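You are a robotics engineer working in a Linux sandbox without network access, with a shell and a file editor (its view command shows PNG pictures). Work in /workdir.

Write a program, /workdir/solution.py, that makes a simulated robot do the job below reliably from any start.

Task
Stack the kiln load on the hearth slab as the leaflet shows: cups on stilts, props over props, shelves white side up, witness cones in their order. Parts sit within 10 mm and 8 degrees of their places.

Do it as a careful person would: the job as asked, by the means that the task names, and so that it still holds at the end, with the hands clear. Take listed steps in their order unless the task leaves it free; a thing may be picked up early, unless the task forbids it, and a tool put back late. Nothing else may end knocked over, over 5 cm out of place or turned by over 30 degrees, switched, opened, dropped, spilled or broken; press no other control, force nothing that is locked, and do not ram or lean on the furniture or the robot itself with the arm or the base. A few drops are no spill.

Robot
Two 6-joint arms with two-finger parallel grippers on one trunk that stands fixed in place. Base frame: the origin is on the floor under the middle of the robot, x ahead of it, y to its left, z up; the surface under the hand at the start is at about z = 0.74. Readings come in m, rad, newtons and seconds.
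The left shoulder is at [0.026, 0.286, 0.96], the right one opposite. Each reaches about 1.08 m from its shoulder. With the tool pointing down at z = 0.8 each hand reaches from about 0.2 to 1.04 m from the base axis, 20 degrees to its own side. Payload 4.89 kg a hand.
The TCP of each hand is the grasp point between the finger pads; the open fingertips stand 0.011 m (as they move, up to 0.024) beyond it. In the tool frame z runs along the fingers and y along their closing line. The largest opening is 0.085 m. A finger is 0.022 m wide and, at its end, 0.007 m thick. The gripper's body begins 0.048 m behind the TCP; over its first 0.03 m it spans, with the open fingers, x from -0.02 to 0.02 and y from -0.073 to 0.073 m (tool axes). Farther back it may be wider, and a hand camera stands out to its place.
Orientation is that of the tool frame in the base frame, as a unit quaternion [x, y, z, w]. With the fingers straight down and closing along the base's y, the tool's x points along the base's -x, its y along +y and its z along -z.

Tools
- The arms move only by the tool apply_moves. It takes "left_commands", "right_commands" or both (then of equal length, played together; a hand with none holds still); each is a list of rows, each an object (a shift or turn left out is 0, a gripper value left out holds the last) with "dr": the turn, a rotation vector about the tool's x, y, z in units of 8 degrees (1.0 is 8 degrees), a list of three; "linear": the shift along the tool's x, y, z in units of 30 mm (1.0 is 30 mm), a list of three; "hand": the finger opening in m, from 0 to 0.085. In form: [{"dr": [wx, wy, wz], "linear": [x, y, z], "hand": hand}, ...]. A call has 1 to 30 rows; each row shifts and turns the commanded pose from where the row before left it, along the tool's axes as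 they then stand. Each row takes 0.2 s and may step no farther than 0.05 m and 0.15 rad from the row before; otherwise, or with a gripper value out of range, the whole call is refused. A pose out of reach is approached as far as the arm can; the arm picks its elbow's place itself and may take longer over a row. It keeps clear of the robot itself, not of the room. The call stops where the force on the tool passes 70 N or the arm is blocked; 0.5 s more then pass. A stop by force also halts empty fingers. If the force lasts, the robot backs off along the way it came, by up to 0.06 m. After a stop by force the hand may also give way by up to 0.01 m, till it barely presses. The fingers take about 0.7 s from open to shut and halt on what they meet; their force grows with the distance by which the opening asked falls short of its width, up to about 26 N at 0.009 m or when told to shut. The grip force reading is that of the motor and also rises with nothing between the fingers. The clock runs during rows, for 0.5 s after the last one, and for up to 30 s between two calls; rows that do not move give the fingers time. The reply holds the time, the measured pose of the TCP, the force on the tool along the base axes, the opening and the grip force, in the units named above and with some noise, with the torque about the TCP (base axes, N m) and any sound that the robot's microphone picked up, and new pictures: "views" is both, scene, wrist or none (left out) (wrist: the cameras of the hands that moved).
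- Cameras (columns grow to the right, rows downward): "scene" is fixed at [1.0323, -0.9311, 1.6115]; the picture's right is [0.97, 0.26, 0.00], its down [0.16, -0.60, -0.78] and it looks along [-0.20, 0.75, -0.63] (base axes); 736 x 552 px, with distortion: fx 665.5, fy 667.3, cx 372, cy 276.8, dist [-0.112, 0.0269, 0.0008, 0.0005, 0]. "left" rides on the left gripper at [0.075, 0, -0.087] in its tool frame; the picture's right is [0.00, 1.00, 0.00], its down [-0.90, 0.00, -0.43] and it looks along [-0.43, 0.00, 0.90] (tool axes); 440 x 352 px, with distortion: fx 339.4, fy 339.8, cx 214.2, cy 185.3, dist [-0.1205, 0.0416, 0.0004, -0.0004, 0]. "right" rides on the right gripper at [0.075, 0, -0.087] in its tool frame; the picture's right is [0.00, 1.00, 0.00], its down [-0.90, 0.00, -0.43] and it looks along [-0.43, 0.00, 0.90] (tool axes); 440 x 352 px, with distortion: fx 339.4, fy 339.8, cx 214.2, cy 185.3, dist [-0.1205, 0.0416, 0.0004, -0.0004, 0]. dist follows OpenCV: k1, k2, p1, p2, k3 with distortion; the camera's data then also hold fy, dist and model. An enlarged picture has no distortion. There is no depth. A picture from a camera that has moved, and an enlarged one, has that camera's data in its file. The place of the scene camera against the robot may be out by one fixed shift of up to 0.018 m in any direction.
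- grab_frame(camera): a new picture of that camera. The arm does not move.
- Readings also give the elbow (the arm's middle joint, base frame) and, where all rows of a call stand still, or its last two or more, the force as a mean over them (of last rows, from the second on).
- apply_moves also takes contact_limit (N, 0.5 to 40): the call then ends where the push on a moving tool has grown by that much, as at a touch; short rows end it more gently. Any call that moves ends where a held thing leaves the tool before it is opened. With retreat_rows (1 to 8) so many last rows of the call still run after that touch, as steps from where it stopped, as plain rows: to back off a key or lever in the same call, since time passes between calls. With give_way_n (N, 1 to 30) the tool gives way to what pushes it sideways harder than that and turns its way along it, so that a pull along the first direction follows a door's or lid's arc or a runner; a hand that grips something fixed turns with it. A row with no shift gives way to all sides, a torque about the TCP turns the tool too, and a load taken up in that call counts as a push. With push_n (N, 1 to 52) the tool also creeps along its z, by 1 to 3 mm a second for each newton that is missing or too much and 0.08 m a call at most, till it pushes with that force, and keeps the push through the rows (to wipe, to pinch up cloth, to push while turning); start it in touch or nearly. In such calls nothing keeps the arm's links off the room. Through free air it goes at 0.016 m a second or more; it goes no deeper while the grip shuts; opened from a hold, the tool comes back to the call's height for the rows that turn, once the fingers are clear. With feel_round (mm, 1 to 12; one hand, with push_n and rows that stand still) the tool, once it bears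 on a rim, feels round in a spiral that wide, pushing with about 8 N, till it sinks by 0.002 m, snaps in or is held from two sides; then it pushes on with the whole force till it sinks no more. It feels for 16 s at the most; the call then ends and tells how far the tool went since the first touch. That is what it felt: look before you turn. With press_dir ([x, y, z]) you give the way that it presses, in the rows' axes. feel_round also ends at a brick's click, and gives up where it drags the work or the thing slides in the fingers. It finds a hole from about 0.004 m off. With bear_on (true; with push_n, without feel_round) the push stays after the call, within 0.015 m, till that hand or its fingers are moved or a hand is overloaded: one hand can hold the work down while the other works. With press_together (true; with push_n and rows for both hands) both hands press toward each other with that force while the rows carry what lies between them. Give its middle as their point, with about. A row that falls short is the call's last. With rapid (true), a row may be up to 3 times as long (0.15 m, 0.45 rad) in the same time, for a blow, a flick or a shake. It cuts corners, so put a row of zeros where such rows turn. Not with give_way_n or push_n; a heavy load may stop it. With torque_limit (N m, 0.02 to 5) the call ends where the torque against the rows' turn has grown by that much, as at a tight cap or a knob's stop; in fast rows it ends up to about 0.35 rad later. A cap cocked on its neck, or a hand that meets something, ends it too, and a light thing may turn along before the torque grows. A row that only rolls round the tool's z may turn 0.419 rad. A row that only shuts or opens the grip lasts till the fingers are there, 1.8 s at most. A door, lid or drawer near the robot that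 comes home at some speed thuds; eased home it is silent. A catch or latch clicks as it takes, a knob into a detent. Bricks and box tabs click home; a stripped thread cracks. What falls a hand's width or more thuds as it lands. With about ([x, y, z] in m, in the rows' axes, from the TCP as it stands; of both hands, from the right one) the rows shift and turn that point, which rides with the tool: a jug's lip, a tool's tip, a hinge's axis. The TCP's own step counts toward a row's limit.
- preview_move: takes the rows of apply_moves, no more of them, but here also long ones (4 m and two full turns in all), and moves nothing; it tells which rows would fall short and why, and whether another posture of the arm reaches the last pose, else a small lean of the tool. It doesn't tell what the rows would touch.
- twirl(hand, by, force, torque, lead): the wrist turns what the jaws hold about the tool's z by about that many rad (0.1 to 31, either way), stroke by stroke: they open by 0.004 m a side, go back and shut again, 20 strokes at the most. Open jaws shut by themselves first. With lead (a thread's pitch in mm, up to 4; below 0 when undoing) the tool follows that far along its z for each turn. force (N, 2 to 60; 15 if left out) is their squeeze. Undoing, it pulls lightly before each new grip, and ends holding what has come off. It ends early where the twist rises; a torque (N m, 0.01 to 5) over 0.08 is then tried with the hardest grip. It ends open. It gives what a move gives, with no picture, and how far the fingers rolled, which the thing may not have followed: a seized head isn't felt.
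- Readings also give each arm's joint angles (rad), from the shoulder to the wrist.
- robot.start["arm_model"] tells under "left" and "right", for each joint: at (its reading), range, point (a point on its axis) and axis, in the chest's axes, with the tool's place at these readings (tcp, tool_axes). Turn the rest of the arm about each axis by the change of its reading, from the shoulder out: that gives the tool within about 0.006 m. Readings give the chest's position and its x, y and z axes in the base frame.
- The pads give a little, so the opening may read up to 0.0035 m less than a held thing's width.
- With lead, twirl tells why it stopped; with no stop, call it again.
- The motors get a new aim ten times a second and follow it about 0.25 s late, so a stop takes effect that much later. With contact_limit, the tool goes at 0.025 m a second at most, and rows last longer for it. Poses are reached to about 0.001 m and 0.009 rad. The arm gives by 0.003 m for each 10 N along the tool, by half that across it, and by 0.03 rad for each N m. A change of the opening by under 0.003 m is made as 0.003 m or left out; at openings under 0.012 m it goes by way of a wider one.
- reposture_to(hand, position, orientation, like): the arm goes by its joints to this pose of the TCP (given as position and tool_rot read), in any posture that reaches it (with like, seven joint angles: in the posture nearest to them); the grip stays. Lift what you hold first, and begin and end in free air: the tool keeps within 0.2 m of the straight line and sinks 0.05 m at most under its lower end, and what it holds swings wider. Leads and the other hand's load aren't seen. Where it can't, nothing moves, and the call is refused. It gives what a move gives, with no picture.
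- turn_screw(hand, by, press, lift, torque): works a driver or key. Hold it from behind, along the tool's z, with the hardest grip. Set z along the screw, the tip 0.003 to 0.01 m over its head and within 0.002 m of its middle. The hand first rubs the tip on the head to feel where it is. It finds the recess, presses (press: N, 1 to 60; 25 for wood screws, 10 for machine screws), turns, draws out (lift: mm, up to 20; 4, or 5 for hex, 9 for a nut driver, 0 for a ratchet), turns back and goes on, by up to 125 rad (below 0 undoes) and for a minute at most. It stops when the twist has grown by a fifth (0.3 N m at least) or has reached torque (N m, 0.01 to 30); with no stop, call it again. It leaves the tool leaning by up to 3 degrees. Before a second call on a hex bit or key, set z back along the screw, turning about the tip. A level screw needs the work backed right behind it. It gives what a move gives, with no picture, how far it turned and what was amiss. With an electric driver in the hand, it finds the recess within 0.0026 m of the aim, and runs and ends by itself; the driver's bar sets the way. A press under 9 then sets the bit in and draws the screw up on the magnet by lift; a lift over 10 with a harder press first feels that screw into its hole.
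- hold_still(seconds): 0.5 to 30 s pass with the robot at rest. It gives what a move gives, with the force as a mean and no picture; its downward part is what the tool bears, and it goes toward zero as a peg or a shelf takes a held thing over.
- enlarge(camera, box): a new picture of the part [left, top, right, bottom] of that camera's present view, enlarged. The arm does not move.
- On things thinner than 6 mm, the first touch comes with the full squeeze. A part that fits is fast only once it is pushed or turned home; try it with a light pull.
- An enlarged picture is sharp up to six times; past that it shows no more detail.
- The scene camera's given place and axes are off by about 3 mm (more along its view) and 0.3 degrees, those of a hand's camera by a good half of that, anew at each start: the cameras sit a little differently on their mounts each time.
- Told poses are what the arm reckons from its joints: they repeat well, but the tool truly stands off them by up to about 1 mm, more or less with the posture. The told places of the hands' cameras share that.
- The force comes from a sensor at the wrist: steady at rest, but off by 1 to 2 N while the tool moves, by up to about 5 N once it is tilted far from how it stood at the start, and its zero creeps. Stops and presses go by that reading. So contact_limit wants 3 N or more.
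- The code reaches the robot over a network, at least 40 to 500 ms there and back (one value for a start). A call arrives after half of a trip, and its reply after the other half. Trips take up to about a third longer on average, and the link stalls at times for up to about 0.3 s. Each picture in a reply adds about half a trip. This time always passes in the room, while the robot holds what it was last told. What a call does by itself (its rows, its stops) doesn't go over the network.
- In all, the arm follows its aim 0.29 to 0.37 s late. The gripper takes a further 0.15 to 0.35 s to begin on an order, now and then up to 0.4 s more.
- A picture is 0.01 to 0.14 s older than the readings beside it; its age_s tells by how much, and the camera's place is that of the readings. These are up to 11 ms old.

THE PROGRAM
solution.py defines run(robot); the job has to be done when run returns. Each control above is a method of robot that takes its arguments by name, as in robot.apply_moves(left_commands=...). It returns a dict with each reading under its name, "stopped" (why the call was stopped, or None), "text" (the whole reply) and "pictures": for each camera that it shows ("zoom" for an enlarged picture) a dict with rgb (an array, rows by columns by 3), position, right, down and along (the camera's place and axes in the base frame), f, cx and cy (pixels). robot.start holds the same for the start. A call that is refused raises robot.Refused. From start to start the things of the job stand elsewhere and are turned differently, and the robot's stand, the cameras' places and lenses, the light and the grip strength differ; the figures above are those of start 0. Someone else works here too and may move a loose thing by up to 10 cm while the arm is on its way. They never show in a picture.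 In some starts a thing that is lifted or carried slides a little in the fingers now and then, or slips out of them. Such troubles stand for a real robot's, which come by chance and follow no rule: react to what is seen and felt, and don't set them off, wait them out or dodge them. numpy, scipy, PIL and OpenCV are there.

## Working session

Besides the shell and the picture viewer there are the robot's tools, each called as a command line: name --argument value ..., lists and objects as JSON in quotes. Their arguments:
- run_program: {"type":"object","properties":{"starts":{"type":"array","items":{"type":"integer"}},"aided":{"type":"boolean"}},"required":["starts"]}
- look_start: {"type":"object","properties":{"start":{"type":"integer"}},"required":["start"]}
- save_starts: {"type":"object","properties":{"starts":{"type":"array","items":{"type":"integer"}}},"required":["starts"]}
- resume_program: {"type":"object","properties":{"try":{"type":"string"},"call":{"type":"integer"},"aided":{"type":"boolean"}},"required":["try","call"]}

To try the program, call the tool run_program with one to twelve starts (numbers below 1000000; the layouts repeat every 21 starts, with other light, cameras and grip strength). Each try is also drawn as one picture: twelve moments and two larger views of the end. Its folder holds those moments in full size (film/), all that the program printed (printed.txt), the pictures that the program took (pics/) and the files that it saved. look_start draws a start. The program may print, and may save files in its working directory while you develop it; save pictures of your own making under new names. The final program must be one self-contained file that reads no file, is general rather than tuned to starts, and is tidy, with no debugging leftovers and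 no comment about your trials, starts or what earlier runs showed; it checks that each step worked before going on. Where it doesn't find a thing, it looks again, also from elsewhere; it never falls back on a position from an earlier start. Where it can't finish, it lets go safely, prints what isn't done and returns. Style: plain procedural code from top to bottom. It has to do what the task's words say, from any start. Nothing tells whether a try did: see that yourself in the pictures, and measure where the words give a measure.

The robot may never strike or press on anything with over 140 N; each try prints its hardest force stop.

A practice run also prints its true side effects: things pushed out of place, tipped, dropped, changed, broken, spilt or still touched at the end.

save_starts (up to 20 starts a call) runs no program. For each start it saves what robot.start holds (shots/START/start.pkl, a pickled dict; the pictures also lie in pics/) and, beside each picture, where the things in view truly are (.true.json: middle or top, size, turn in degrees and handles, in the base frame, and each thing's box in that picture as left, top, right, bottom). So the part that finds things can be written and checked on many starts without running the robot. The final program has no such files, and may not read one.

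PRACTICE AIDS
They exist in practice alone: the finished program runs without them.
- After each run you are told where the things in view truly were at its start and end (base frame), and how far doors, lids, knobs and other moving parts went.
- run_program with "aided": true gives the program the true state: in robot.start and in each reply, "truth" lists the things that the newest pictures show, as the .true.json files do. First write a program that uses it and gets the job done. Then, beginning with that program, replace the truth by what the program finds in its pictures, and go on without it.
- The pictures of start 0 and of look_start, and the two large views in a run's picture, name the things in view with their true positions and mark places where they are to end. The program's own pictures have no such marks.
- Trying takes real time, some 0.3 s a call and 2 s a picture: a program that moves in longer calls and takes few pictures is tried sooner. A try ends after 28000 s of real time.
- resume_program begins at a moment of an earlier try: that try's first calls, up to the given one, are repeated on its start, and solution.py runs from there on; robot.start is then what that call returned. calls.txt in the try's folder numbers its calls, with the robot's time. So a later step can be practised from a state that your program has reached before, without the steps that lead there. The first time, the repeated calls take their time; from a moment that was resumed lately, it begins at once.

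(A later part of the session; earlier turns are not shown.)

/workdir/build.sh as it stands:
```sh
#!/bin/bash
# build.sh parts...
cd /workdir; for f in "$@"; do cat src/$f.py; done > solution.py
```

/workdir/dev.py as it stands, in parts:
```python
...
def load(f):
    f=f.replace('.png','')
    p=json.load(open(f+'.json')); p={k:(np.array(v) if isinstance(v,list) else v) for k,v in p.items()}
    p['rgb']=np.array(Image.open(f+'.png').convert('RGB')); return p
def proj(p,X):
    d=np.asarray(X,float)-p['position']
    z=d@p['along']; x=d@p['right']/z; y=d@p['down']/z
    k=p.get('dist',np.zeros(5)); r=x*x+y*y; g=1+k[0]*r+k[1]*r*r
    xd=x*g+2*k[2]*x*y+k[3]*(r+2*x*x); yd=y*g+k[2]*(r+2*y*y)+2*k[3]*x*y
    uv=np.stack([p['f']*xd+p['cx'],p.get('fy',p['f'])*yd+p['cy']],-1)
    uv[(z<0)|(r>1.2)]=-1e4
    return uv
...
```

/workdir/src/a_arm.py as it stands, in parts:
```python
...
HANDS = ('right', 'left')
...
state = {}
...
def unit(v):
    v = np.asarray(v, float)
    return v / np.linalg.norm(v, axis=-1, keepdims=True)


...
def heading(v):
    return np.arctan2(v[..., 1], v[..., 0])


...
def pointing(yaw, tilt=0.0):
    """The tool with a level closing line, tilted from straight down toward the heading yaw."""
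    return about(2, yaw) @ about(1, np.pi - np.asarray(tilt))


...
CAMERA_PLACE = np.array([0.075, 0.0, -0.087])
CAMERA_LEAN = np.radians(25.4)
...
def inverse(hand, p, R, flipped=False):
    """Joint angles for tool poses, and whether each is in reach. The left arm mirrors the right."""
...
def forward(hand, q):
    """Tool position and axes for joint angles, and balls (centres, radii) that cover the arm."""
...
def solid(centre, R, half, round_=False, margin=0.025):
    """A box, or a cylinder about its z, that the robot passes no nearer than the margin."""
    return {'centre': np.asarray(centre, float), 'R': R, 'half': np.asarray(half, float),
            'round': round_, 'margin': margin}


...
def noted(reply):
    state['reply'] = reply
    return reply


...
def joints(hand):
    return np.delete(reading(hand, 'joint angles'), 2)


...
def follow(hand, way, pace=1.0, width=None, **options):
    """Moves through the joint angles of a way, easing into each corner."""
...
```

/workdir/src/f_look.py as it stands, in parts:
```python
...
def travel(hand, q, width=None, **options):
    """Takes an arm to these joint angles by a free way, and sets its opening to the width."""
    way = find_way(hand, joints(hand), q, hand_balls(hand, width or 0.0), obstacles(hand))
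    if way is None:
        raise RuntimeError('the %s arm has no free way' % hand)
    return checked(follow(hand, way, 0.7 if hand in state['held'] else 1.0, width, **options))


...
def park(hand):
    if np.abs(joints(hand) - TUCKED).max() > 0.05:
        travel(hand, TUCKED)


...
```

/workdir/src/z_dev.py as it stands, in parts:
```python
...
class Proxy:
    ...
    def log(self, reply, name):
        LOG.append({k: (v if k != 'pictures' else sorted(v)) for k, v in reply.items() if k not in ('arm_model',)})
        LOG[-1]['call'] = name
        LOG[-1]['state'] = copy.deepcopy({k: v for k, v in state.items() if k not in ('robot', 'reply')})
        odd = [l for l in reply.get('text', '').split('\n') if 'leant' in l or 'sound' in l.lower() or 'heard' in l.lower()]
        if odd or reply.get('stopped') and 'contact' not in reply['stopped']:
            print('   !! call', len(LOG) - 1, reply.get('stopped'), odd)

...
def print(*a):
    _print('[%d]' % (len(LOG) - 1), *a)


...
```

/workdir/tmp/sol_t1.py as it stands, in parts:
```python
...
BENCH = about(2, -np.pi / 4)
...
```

View /workdir/tmp/m.png

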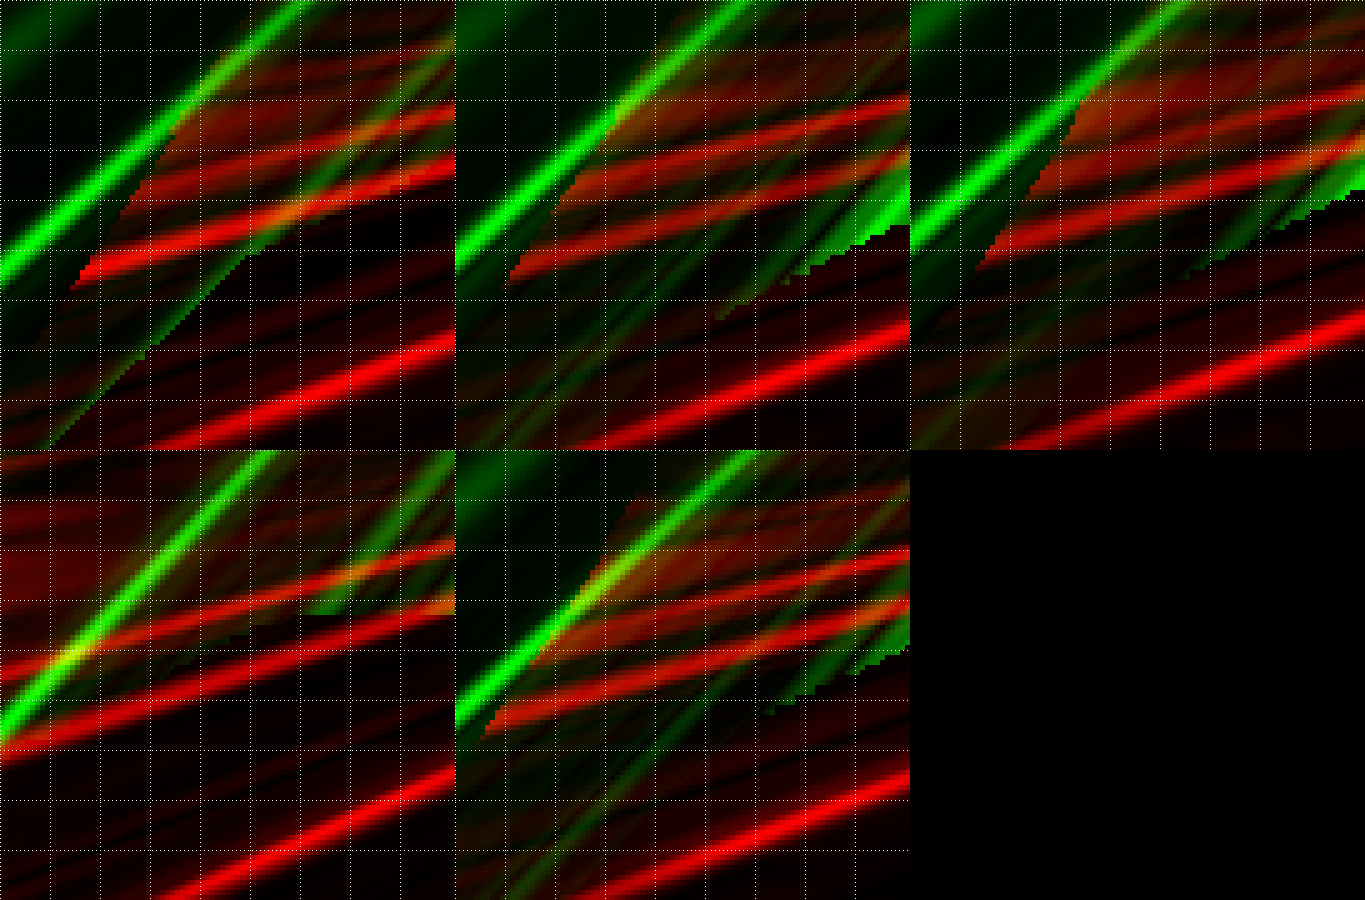

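```bash
cd /workdir; grep -l -i "leant" runs/*/* 2>/dev/null | head -20; python3 - <<'E'
from vdev import *
for d in sorted(glob.glob('runs/*start18')+glob.glob('runs/*start39')):
    f=d+'/log.pkl'
    if not os.path.exists(f): print(d,'nolog',os.listdir(d)); continue
    L=pickle.load(open(f,'rb'))
    prev=None
    for n,r in enumerate(L):
        if 'left_joint angles' not in r: continue
        q=np.delete(r['left_joint angles'],2)
        if 'leant' in r.get('text',''):
            print(d,n,prev,q,r['stopped'],[l for l in r['text'].split('\n') if 'leant' in l])
        prev=q
E
```

```text
runs/012_start18/printed.txt
runs/013_start0/solution.py
runs/013_start18/printed.txt
runs/013_start18/solution.py
runs/014_start18/solution.py
runs/014_start39/solution.py
runs/023_start36/solution.py
runs/024_start21/solution.py
runs/024_start22/solution.py
runs/024_start23/solution.py
runs/024_start24/solution.py
runs/024_start25/solution.py
runs/024_start26/solution.py
runs/024_start27/solution.py
runs/024_start28/solution.py
runs/024_start29/solution.py
runs/024_start30/solution.py
runs/024_start31/solution.py
runs/025_start32/solution.py
runs/025_start33/solution.py
runs/010_start18 nolog ['film', 'calls.txt', 'solution.py', 'printed.txt', 'pics', 'film.png']
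runs/011_start18 nolog ['film', 'calls.txt', 'solution.py', 'printed.txt', 'pics', 'film.png']
runs/012_start18 nolog ['film', 'calls.txt', 'solution.py', 'printed.txt', 'pics', 'film.png']
runs/013_start18 nolog ['film', 'calls.txt', 'solution.py', 'printed.txt', 'pics', 'film.png']
runs/014_start18 nolog ['film', 'calls.txt', 'solution.py', 'printed.txt', 'pics', 'film.png']
runs/014_start39 nolog ['film', 'calls.txt', 'solution.py', 'printed.txt', 'pics', 'film.png']
runs/015_start18 nolog ['film', 'calls.txt', 'solution.py', 'printed.txt', 'pics', 'film.png']
runs/016_start18 nolog ['film', 'calls.txt', 'solution.py', 'printed.txt', 'pics', 'film.png']
runs/018_start18 nolog ['film', 'calls.txt', 'solution.py', 'printed.txt', 'pics', 'film.png']
runs/020_start18 nolog ['film', 'calls.txt', 'solution.py', 'printed.txt', 'pics', 'film.png']
```

```bash
cd /workdir; for d in 012_start18 013_start18; do echo == $d; grep -n -i -B6 -A3 "leant" runs/$d/printed.txt | cut -c1-420 | head -70; done; cat runs/013_start18/calls.txt | head -30
```

```text
== 012_start18
15-right_ft_torque: [0.05, 0.02, -0.01]
16-right_opening: 0.0852
17-right_grip_force: 0.0
18-right_joint angles: [-0.072, 0.634, 0.0, 0.805, 1.459, 1.55, -0.703]
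19-right_elbow: [0.312, -0.4309, 1.302]
20-left joints allow a turn about the tool's z of: [4.014, -1.92]
21:the left forearm leant on something, up to 31 N
22-chest position: [-0.0003, -0.0004, 0.9598]
23-chest axes: [[1.0, 0.0, 0.0003], [0.0, 1.0, 0.0006], [-0.0003, -0.0006, 1.0]]
24-stops so far: 1
--
40-right_ft_torque: [-0.02, 0.09, -0.01]
41-right_opening: 0.0852
42-right_grip_force: 0.0
43-right_joint angles: [-0.072, 0.634, 0.0, 0.806, 1.459, 1.55, -0.703]
44-right_elbow: [0.312, -0.4309, 1.302]
45-left joints allow a turn about the tool's z of: [4.014, -1.92]
46:the left forearm leant on something, up to 31 N
47-chest position: [-0.0, 0.0001, 0.9598]
48-chest axes: [[1.0, 0.0001, 0.0], [-0.0001, 1.0, 0.0], [0.0, 0.0, 1.0]]
49-hardest press of base, trunk or arm so far: 34 N
--
66-right_ft_torque: [-0.08, 0.09, 0.0]
67-right_opening: 0.0852
68-right_grip_force: 0.0
69-right_joint angles: [-0.072, 0.634, 0.0, 0.806, 1.459, 1.55, -0.703]
70-right_elbow: [0.312, -0.4309, 1.302]
71-left joints allow a turn about the tool's z of: [4.014, -1.92]
72:the left forearm leant on something, up to 29 N
73-chest position: [-0.0, 0.0001, 0.9598]
74-chest axes: [[1.0, 0.0001, -0.0001], [-0.0001, 1.0, 0.0], [0.0001, 0.0, 1.0]]
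75-hardest press of base, trunk or arm so far: 34 N
--
92-right_ft_torque: [0.07, 0.11, 0.0]
93-right_opening: 0.0852
94-right_grip_force: 0.0
95-right_joint angles: [-0.072, 0.634, 0.0, 0.805, 1.459, 1.55, -0.703]
96-right_elbow: [0.312, -0.4309, 1.302]
97-left joints allow a turn about the tool's z of: [4.014, -1.92]
98:the left forearm leant on something, up to 27 N
99-chest position: [-0.0001, -0.0004, 0.9598]
100-chest axes: [[1.0, 0.0, 0.0001], [0.0, 1.0, 0.0006], [-0.0001, -0.0006, 1.0]]
101-hardest press of base, trunk or arm so far: 34 N
--
118-right_ft_torque: [0.07, 0.06, 0.01]
119-right_opening: 0.0852
120-right_grip_force: 0.0
121-right_joint angles: [-0.072, 0.634, 0.0, 0.805, 1.459, 1.55, -0.703]
122-right_elbow: [0.312, -0.4309, 1.302]
123-left joints allow a turn about the tool's z of: [4.014, -1.92]
124:the left forearm leant on something, up to 36 N
125-chest position: [-0.0003, -0.0004, 0.9598]
126-chest axes: [[1.0, 0.0, 0.0003], [0.0, 1.0, 0.0006], [-0.0003, -0.0006, 1.0]]
127-hardest press of base, trunk or arm so far: 34 N
--
144-right_ft_torque: [0.01, 0.11, 0.01]
145-right_opening: 0.0852
146-right_grip_force: 0.0
147-right_joint angles: [-0.072, 0.634, 0.0, 0.806, 1.459, 1.55, -0.703]
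148-right_elbow: [0.312, -0.4309, 1.302]
149-left joints allow a turn about the tool's z of: [4.014, -1.92]
150:the left forearm leant on something, up to 26 N
151-chest position: [-0.0, 0.0002, 0.9598]
152-chest axes: [[1.0, 0.0, 0.0], [0.0, 1.0, 0.0], [0.0, 0.0, 1.0]]
153-hardest press of base, trunk or arm so far: 34 N
--
170-right_ft_torque: [-0.01, 0.04, -0.01]
171-right_opening: 0.0852
172-right_grip_force: 0.1
173-right_joint angles: [-0.072, 0.634, 0.0, 0.805, 1.459, 1.55, -0.703]
== 013_start18
1-v3 [0.22  0.126 1.532 1.527 1.396 0.927]  []
2:0.15 [0.216 0.155 1.51  1.562 1.438 0.974]  ['the left forearm leant on something, up to 20 N']
3:0.3 [0.209 0.185 1.487 1.59  1.475 1.026]  ['the left forearm leant on something, up to 41 N']
4:0.5 [0.201 0.227 1.459 1.635 1.532 1.094]  ['the left forearm leant on something, up to 38 N']
5-1 [0.188 0.326 1.381 1.738 1.672 1.257]  []
6-back, panned [0.37  0.127 1.534 1.529 1.4   0.927]  []
7-fast, panned [0.335 0.325 1.382 1.738 1.663 1.257]  []
8-back [0.223 0.126 1.532 1.529 1.4   0.93 ]  []
9:fast [0.187 0.326 1.381 1.737 1.667 1.26 ]  ['the left forearm leant on something, up to 20 N']
1 2.5 s apply_moves
2 6.0 s apply_moves
3 8.0 s apply_moves
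4 9.8 s apply_moves
5 11.9 s apply_moves
6 14.8 s apply_moves
7 18.4 s apply_moves
8 20.7 s apply_moves
9 23.3 s apply_moves
10 25.6 s apply_moves
```

```bash
cd /workdir; ls runs/013_start18/film runs/013_start18/pics runs/014_start18/pics runs/015_start18/pics| tr '\n' ' '; tail -25 runs/013_start18/solution.py; cat runs/014_start18/printed.txt | cut -c1-200 | head -30;  tail -25 runs/014_start18/solution.py
```

```text
runs/013_start18/film: 00_0s.png 01_0s.png 02_6s.png 03_6s.png 04_12s.png 05_12s.png 06_18s.png 07_18s.png 08_26s.png 09_26s.png 10_26s.png 11_26s.png  runs/013_start18/pics: 000_left.json 000_left.png 000_right.json 000_right.png 000_scene.json 000_scene.png  runs/014_start18/pics: 000_left.json 000_left.png 000_right.json 000_right.png 000_scene.json 000_scene.png  runs/015_start18/pics: 000_left.json 000_left.png 000_right.json 000_right.png 000_scene.json 000_scene.png         print('no way', hand, p, ok)
        return
    r = follow(hand, way, **kw)
    if r['stopped']:
        print(r['stopped'])


def say(tag):
    r = state['reply']
    print(tag, joints('left'), 'STOP' if r['stopped'] else '', [l for l in r['text'].split('\n') if 'leant' in l])

def run(robot):
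    state['robot'] = robot
    noted(robot.start)
    go('right', *aim([0.75, -0.38, 1.2], [0.94, -0.24, TABLE]))
    go('left', *aim([0.48, 0.1, 1.2], [0.56, 0.17, TABLE])); say('v3')
    q3 = joints('left')
    q4, _ = inverse('left', *aim([0.62, 0.12, 1.15], [0.74, 0.34, TABLE]))
    for s in (.15, .3, .5, 1):
        follow('left', [joints('left'), q3 + s * (q4 - q3)], pace=0.3); say(s)
    e = np.array([0.15, 0, 0, 0, 0, 0])
    follow('left', [joints('left'), q3 + e], pace=0.5); say('back, panned')
    follow('left', [joints('left'), q4 + e]); say('fast, panned')
    follow('left', [joints('left'), q3], pace=0.5); say('back')
    follow('left', [joints('left'), q4]); say('fast')
[0.2623 0.0556 1.6234]
base ['-', '15', '23', '15', '-', '-', '-']
pan+.02 ['-', '-', '-', '-', '-', '-', '-']
pan-.02 ['S74', 'S79', 'S74', '48', 'S60', '-', '-']
low ['-', '12', '50', '50', '12', '-', '-']
lower ['-', '7', '54', 'S59', '34', '29', '-']
high ['-', '12', '21', '8', '-', '-', '-']
wrist ['-', '28', '47', '13', '-', '-', '-']
    r = follow(hand, way, **kw)
    if r['stopped']:
        print(r['stopped'])


def say():
    r = state['reply']
    l = [l for l in r['text'].split('\n') if 'leant' in l]
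    return ('S' if r['stopped'] else '') + (l[0].split()[-2] if l else '-')

def run(robot):
    state['robot'] = robot
    noted(robot.start)
    print(robot.start['pictures']['scene']['position'])
    go('right', *aim([0.75, -0.38, 1.2], [0.94, -0.24, TABLE]))
    go('left', *aim([0.48, 0.1, 1.2], [0.56, 0.17, TABLE]))
    q3 = joints('left')
    q4, _ = inverse('left', *aim([0.62, 0.12, 1.15], [0.74, 0.34, TABLE]))
    for name, e in (('base', [0, 0, 0, 0, 0, 0]), ('pan+.02', [0.02, 0, 0, 0, 0, 0]), ('pan-.02', [-0.02, 0, 0, 0, 0, 0]), ('low', [0, 0, .1, .1, 0, 0]), ('lower', [0, 0, .25, .25, 0, 0]), ('high', [0, 0, -.1, -.1, 0, 0]), ('wrist', [0, 0, 0, -.4, 0, 0])):
        e = np.array(e)
        follow('left', [joints('left'), joints('left') + [.1, 0, 0, 0, 0, 0], q3 + e + [.1, 0, 0, 0, 0, 0], q3 + e], pace=0.5)
        out = [say()]
        for s in (.15, .3, .45, .6, .8, 1):
            follow('left', [joints('left'), q3 + e + s * (q4 - q3)], pace=0.3); out.append(say())
        print(name, out)
```

View /workdir/runs/013_start18/film.png

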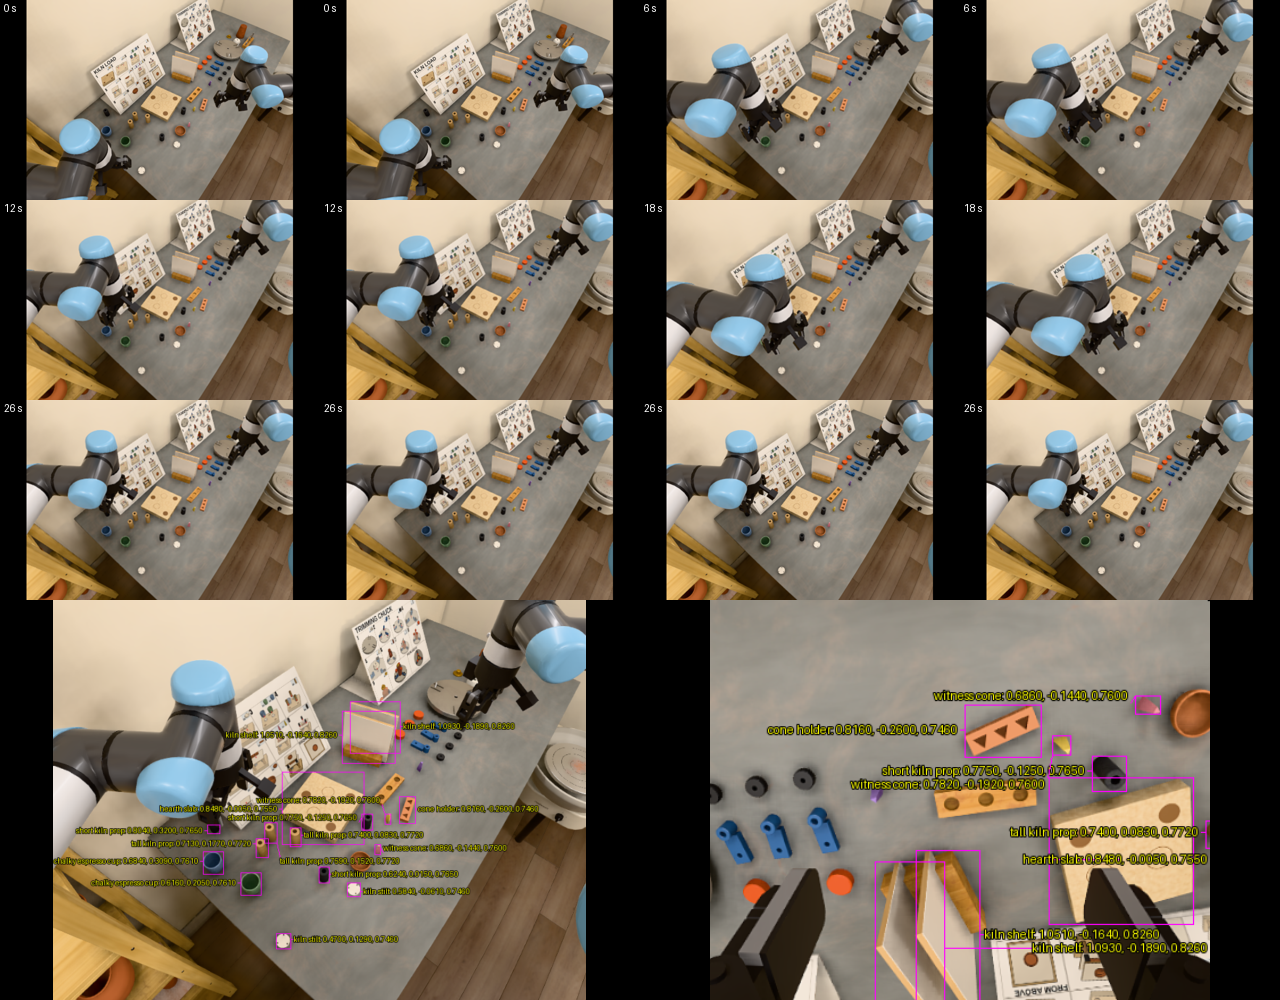

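```bash
cd /workdir; cat > src/z_t3.py <<'E'


def say():
    r = state['reply']
    l = [l for l in r['text'].split('\n') if 'leant' in l]
    return ('S' if r['stopped'] else '') + (l[0].split()[2][:2] + l[0].split()[-2] if l else '-')


def run(robot):
    np.set_printoptions(precision=3, suppress=True, linewidth=200)
    state.update(robot=robot, places={}, clutter=[solid(BENCH @ [0.6, 0.53, 0.76], BENCH, [0.48, 0.41, 0.06])], grey={}, held={}, lens={}, mount={hand: np.zeros(6) for hand in HANDS})
    noted(robot.start)
    park('left')
    for eye, target in (((0.62, -0.1, 1.3), (0.42, 0.43, 1.3)), ((0.78, 0.0, 1.3), (0.42, 0.43, 1.35)), ((0.45, -0.15, 1.25), (0.42, 0.43, 1.35))):
        sight = unit(np.subtract(target, eye))
        R = pointing(heading(sight), np.arccos(-sight[2]) + CAMERA_LEAN)
        q, ok = inverse('right', eye - R @ CAMERA_PLACE, R)
        print(q, ok)
        if ok:
            try:
                travel('right', q, views='wrist')
            except RuntimeError as e:
                print(e)
    park('right')
    # forearm tube and elbow against the post, for several postures
    for lift, elbow in ((0.2, 1.5), (0.45, 1.45), (0.6, 1.55), (0.8, 1.3)):
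        q = np.array([0.3, lift, elbow, lift + elbow, 2.3, 0.3])
        follow('left', [joints('left'), q], pace=0.8)
        out = []
        for pan in (0.16, 0.12, 0.1, 0.08, 0.06, 0.05, 0.04, 0.03, 0.02, 0.01, 0.0):
            q[0] = pan
            follow('left', [joints('left'), q], pace=0.3)
            out.append((pan, say()))
            if out[-1][1] != '-':
                break
        print(lift, elbow, out, joints('left'))
        q[0] = 0.3
        follow('left', [joints('left'), q], pace=0.8)
E
./build.sh a_arm b_sight c_world d_find e_plan f_look z_t3; python3 - <<'E'
from vdev import *
for lift, elbow in ((0.2, 1.5), (0.45, 1.45), (0.6, 1.55), (0.8, 1.3)):
  for pan in (.3,0):
    q = np.array([pan, lift, elbow, lift + elbow, 2.3, 0.3]); p,R,c,r=S.forward('left',q); print(p,p@S.BENCH,R[:,2])
E
```

```text
[0.6156 0.2766 1.1456] [0.2397 0.6309 1.1456] [ 0.1969  0.6365 -0.7457]
[0.6332 0.4472 1.1456] [0.1315 0.764  1.1456] [-0.      0.6663 -0.7457]
[0.6946 0.2522 1.0355] [0.3128 0.6695 1.0355] [ 0.1969  0.6365 -0.7457]
[0.7158 0.4472 1.0355] [0.1899 0.8224 1.0355] [-0.      0.6663 -0.7457]
[0.7063 0.2486 0.9157] [0.3236 0.6752 0.9157] [ 0.1969  0.6365 -0.7457]
[0.728  0.4472 0.9157] [0.1986 0.831  0.9157] [-0.      0.6663 -0.7457]
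[0.7781 0.2264 0.8777] [0.3901 0.7103 0.8777] [ 0.1969  0.6365 -0.7457]
[0.8033 0.4472 0.8777] [0.2517 0.8842 0.8777] [ 0.      0.6663 -0.7457]
```

```bash
cd /workdir; sed -i 's/lift + elbow, 2.3, 0.3/lift + elbow, 0.45, 0.3/' src/z_t3.py; ./build.sh a_arm b_sight c_world d_find e_plan f_look z_t3; python3 - <<'E'
from vdev import *
for lift, elbow in ((0.2, 1.5), (0.45, 1.45), (0.6, 1.55), (0.8, 1.3)):
  for pan in (.3,0):
    q = np.array([pan, lift, elbow, lift + elbow, .45, 0.3]); p,R,c,r=S.forward('left',q); print(p,p@S.BENCH,R[:,2])
E
```

```text
[ 0.5036 -0.0856  1.2208] [0.4166 0.2956 1.2208] [-0.2661 -0.8602 -0.435 ]
[0.6332 0.0681 1.2208] [0.3996 0.4959 1.2208] [-0.     -0.9004 -0.435 ]
[ 0.5825 -0.11    1.1107] [0.4897 0.3341 1.1107] [-0.2661 -0.8602 -0.435 ]
[0.7158 0.0681 1.1107] [0.458  0.5543 1.1107] [-0.     -0.9004 -0.435 ]
[ 0.5942 -0.1136  0.9909] [0.5005 0.3398 0.9909] [-0.2661 -0.8602 -0.435 ]
[0.728  0.0681 0.9909] [0.4667 0.5629 0.9909] [-0.     -0.9004 -0.435 ]
[ 0.6661 -0.1358  0.9529] [0.567  0.3749 0.9529] [-0.2661 -0.8602 -0.435 ]
[0.8033 0.0681 0.9529] [0.5198 0.6161 0.9529] [ 0.     -0.9004 -0.435 ]
```

run_program --starts '[2]'

```text
start 2: the program ran to its end; ended at 83 s after 35 calls; force stops 0; side effects: none; picture: runs/027_start2/film.png
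truly, at the start (base frame, m): hearth slab middle [0.806, 0.028, 0.755], turned -45.0 degrees; tall kiln prop middle [0.622, 0.166, 0.772], turned 143.0 degrees; short kiln prop middle [0.526, 0.031, 0.765], turned 160.0 degrees; tall kiln prop middle [0.569, 0.065, 0.772], turned 151.0 degrees; short kiln prop middle [0.586, 0.006, 0.765], turned 112.0 degrees; tall kiln prop middle [0.745, 0.164, 0.772], turned -58.0 degrees; kiln stilt middle [0.707, -0.126, 0.746], turned -7.0 degrees; chalky espresso cup middle [0.661, 0.079, 0.761], turned -151.0 degrees; kiln stilt middle [0.616, 0.251, 0.746], turned 117.0 degrees; chalky espresso cup middle [0.552, 0.193, 0.761], turned 72.0 degrees; kiln shelf middle [1.043, -0.117, 0.826], turned 135.0 degrees; kiln shelf middle [1.08, -0.147, 0.826], turned 135.0 degrees; cone holder middle [0.644, -0.044, 0.746], turned -138.0 degrees; witness cone middle [0.882, -0.083, 0.76], turned -79.0 degrees; witness cone middle [0.962, -0.28, 0.76], turned 108.0 degrees; witness cone middle [0.768, -0.152, 0.76], turned 14.0 degrees
truly, at the end (base frame, m): hearth slab middle [0.806, 0.028, 0.755], turned -45.0 degrees; tall kiln prop middle [0.622, 0.166, 0.772], turned 143.0 degrees; short kiln prop middle [0.526, 0.031, 0.765], turned 160.0 degrees; tall kiln prop middle [0.569, 0.065, 0.772], turned 151.0 degrees; short kiln prop middle [0.586, 0.006, 0.765], turned 112.0 degrees; tall kiln prop middle [0.745, 0.164, 0.772], turned -58.0 degrees; kiln stilt middle [0.707, -0.126, 0.746], turned -7.0 degrees; chalky espresso cup middle [0.661, 0.079, 0.761], turned -151.0 degrees; kiln stilt middle [0.616, 0.251, 0.746], turned 117.0 degrees; chalky espresso cup middle [0.552, 0.193, 0.761], turned 72.0 degrees; kiln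 shelf middle [1.043, -0.117, 0.826], turned 135.0 degrees; kiln shelf middle [1.08, -0.147, 0.826], turned 135.0 degrees; cone holder middle [0.644, -0.044, 0.746], turned -138.0 degrees; witness cone middle [0.882, -0.083, 0.76], turned -79.0 degrees; witness cone middle [0.962, -0.28, 0.76], turned 108.0 degrees; witness cone middle [0.768, -0.152, 0.76], turned 14.0 degrees
[0.04  0.969 0.193 4.89  0.541 2.23 ] False
[ 0.181  1.179  0.    -1.265  0.723  2.411] False
[-0.085  0.277  1.625 -1.047  0.627  1.806] True
0.2 1.5 [(0.16, '-'), (0.12, '-'), (0.1, '-'), (0.08, '-'), (0.06, '-'), (0.05, '-'), (0.04, 'fo39')] [0.042 0.199 1.503 1.7   0.447 0.298]
0.45 1.45 [(0.16, '-'), (0.12, '-'), (0.1, '-'), (0.08, '-'), (0.06, '-'), (0.05, 'fo21')] [0.051 0.45  1.454 1.901 0.447 0.3  ]
0.6 1.55 [(0.16, '-'), (0.12, '-'), (0.1, '-'), (0.08, '-'), (0.06, '-'), (0.05, 'fo26')] [0.052 0.6   1.553 2.155 0.447 0.305]
0.8 1.3 [(0.16, '-'), (0.12, '-'), (0.1, 'fo65')] [0.105 0.801 1.306 2.107 0.447 0.3  ]
```

```bash
cd /workdir; ls runs/027_start2/pics; python3 - <<'E'
from vdev import *
p=load(sorted(glob.glob('runs/027_start2/pics/*right.png'))[-1]); k=2
im=cv2.resize(p['rgb'],None,fx=k,fy=k,interpolation=cv2.INTER_CUBIC)
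X=np.array([[-.013,.602,z] for z in np.arange(0.8,1.8,0.05)])@S.BENCH.T
for u,v in proj(p,X)*k:
    if abs(u)<3000: cv2.circle(im,(int(u),int(v)),2,(0,255,255),-1)
Image.fromarray(im).save('tmp/m.png')
for q in ([0.042,0.199,1.503,1.7,0.447,0.298],[0.051,0.45,1.454,1.901,0.447,0.3],[0.052,0.6,1.553,2.155,0.447,0.305],[0.105,0.801,1.306,2.107,0.447,0.3]):
    c=S.BENCH@[-.013,.602,0]-[.06,.42,0]; n=np.array([np.sin(q[0]),np.cos(q[0]),0]); t=np.array([np.cos(q[0]),-np.sin(q[0]),0])
    re=.425*np.sin(q[1]); print(c@n,c@t,'elbow r',re,'z',.96+.425*np.cos(q[1]),'wrist r',re+.392*np.sin(q[1]+q[2]))
E
```

```text
000_left.json
000_left.png
000_right.json
000_right.png
000_scene.json
000_scene.png
004_right.json
004_right.png
0.02982556247973868 0.3555471352261631 elbow r 0.0840178951445106 z 1.3766125217699128 wrist r 0.47264870936074105
0.03302423557084529 0.35526430922585744 elbow r 0.18486035199727285 z 1.3426900184998876 wrist r 0.5553001020885595
0.03337948330874402 0.3552311073636509 elbow r 0.23997305119289003 z 1.3107676363366132 wrist r 0.5673922092484751
0.05215104843547944 0.35296401755964385 elbow r 0.30517228649626305 z 1.2557953271345623 wrist r 0.642156781595931
```

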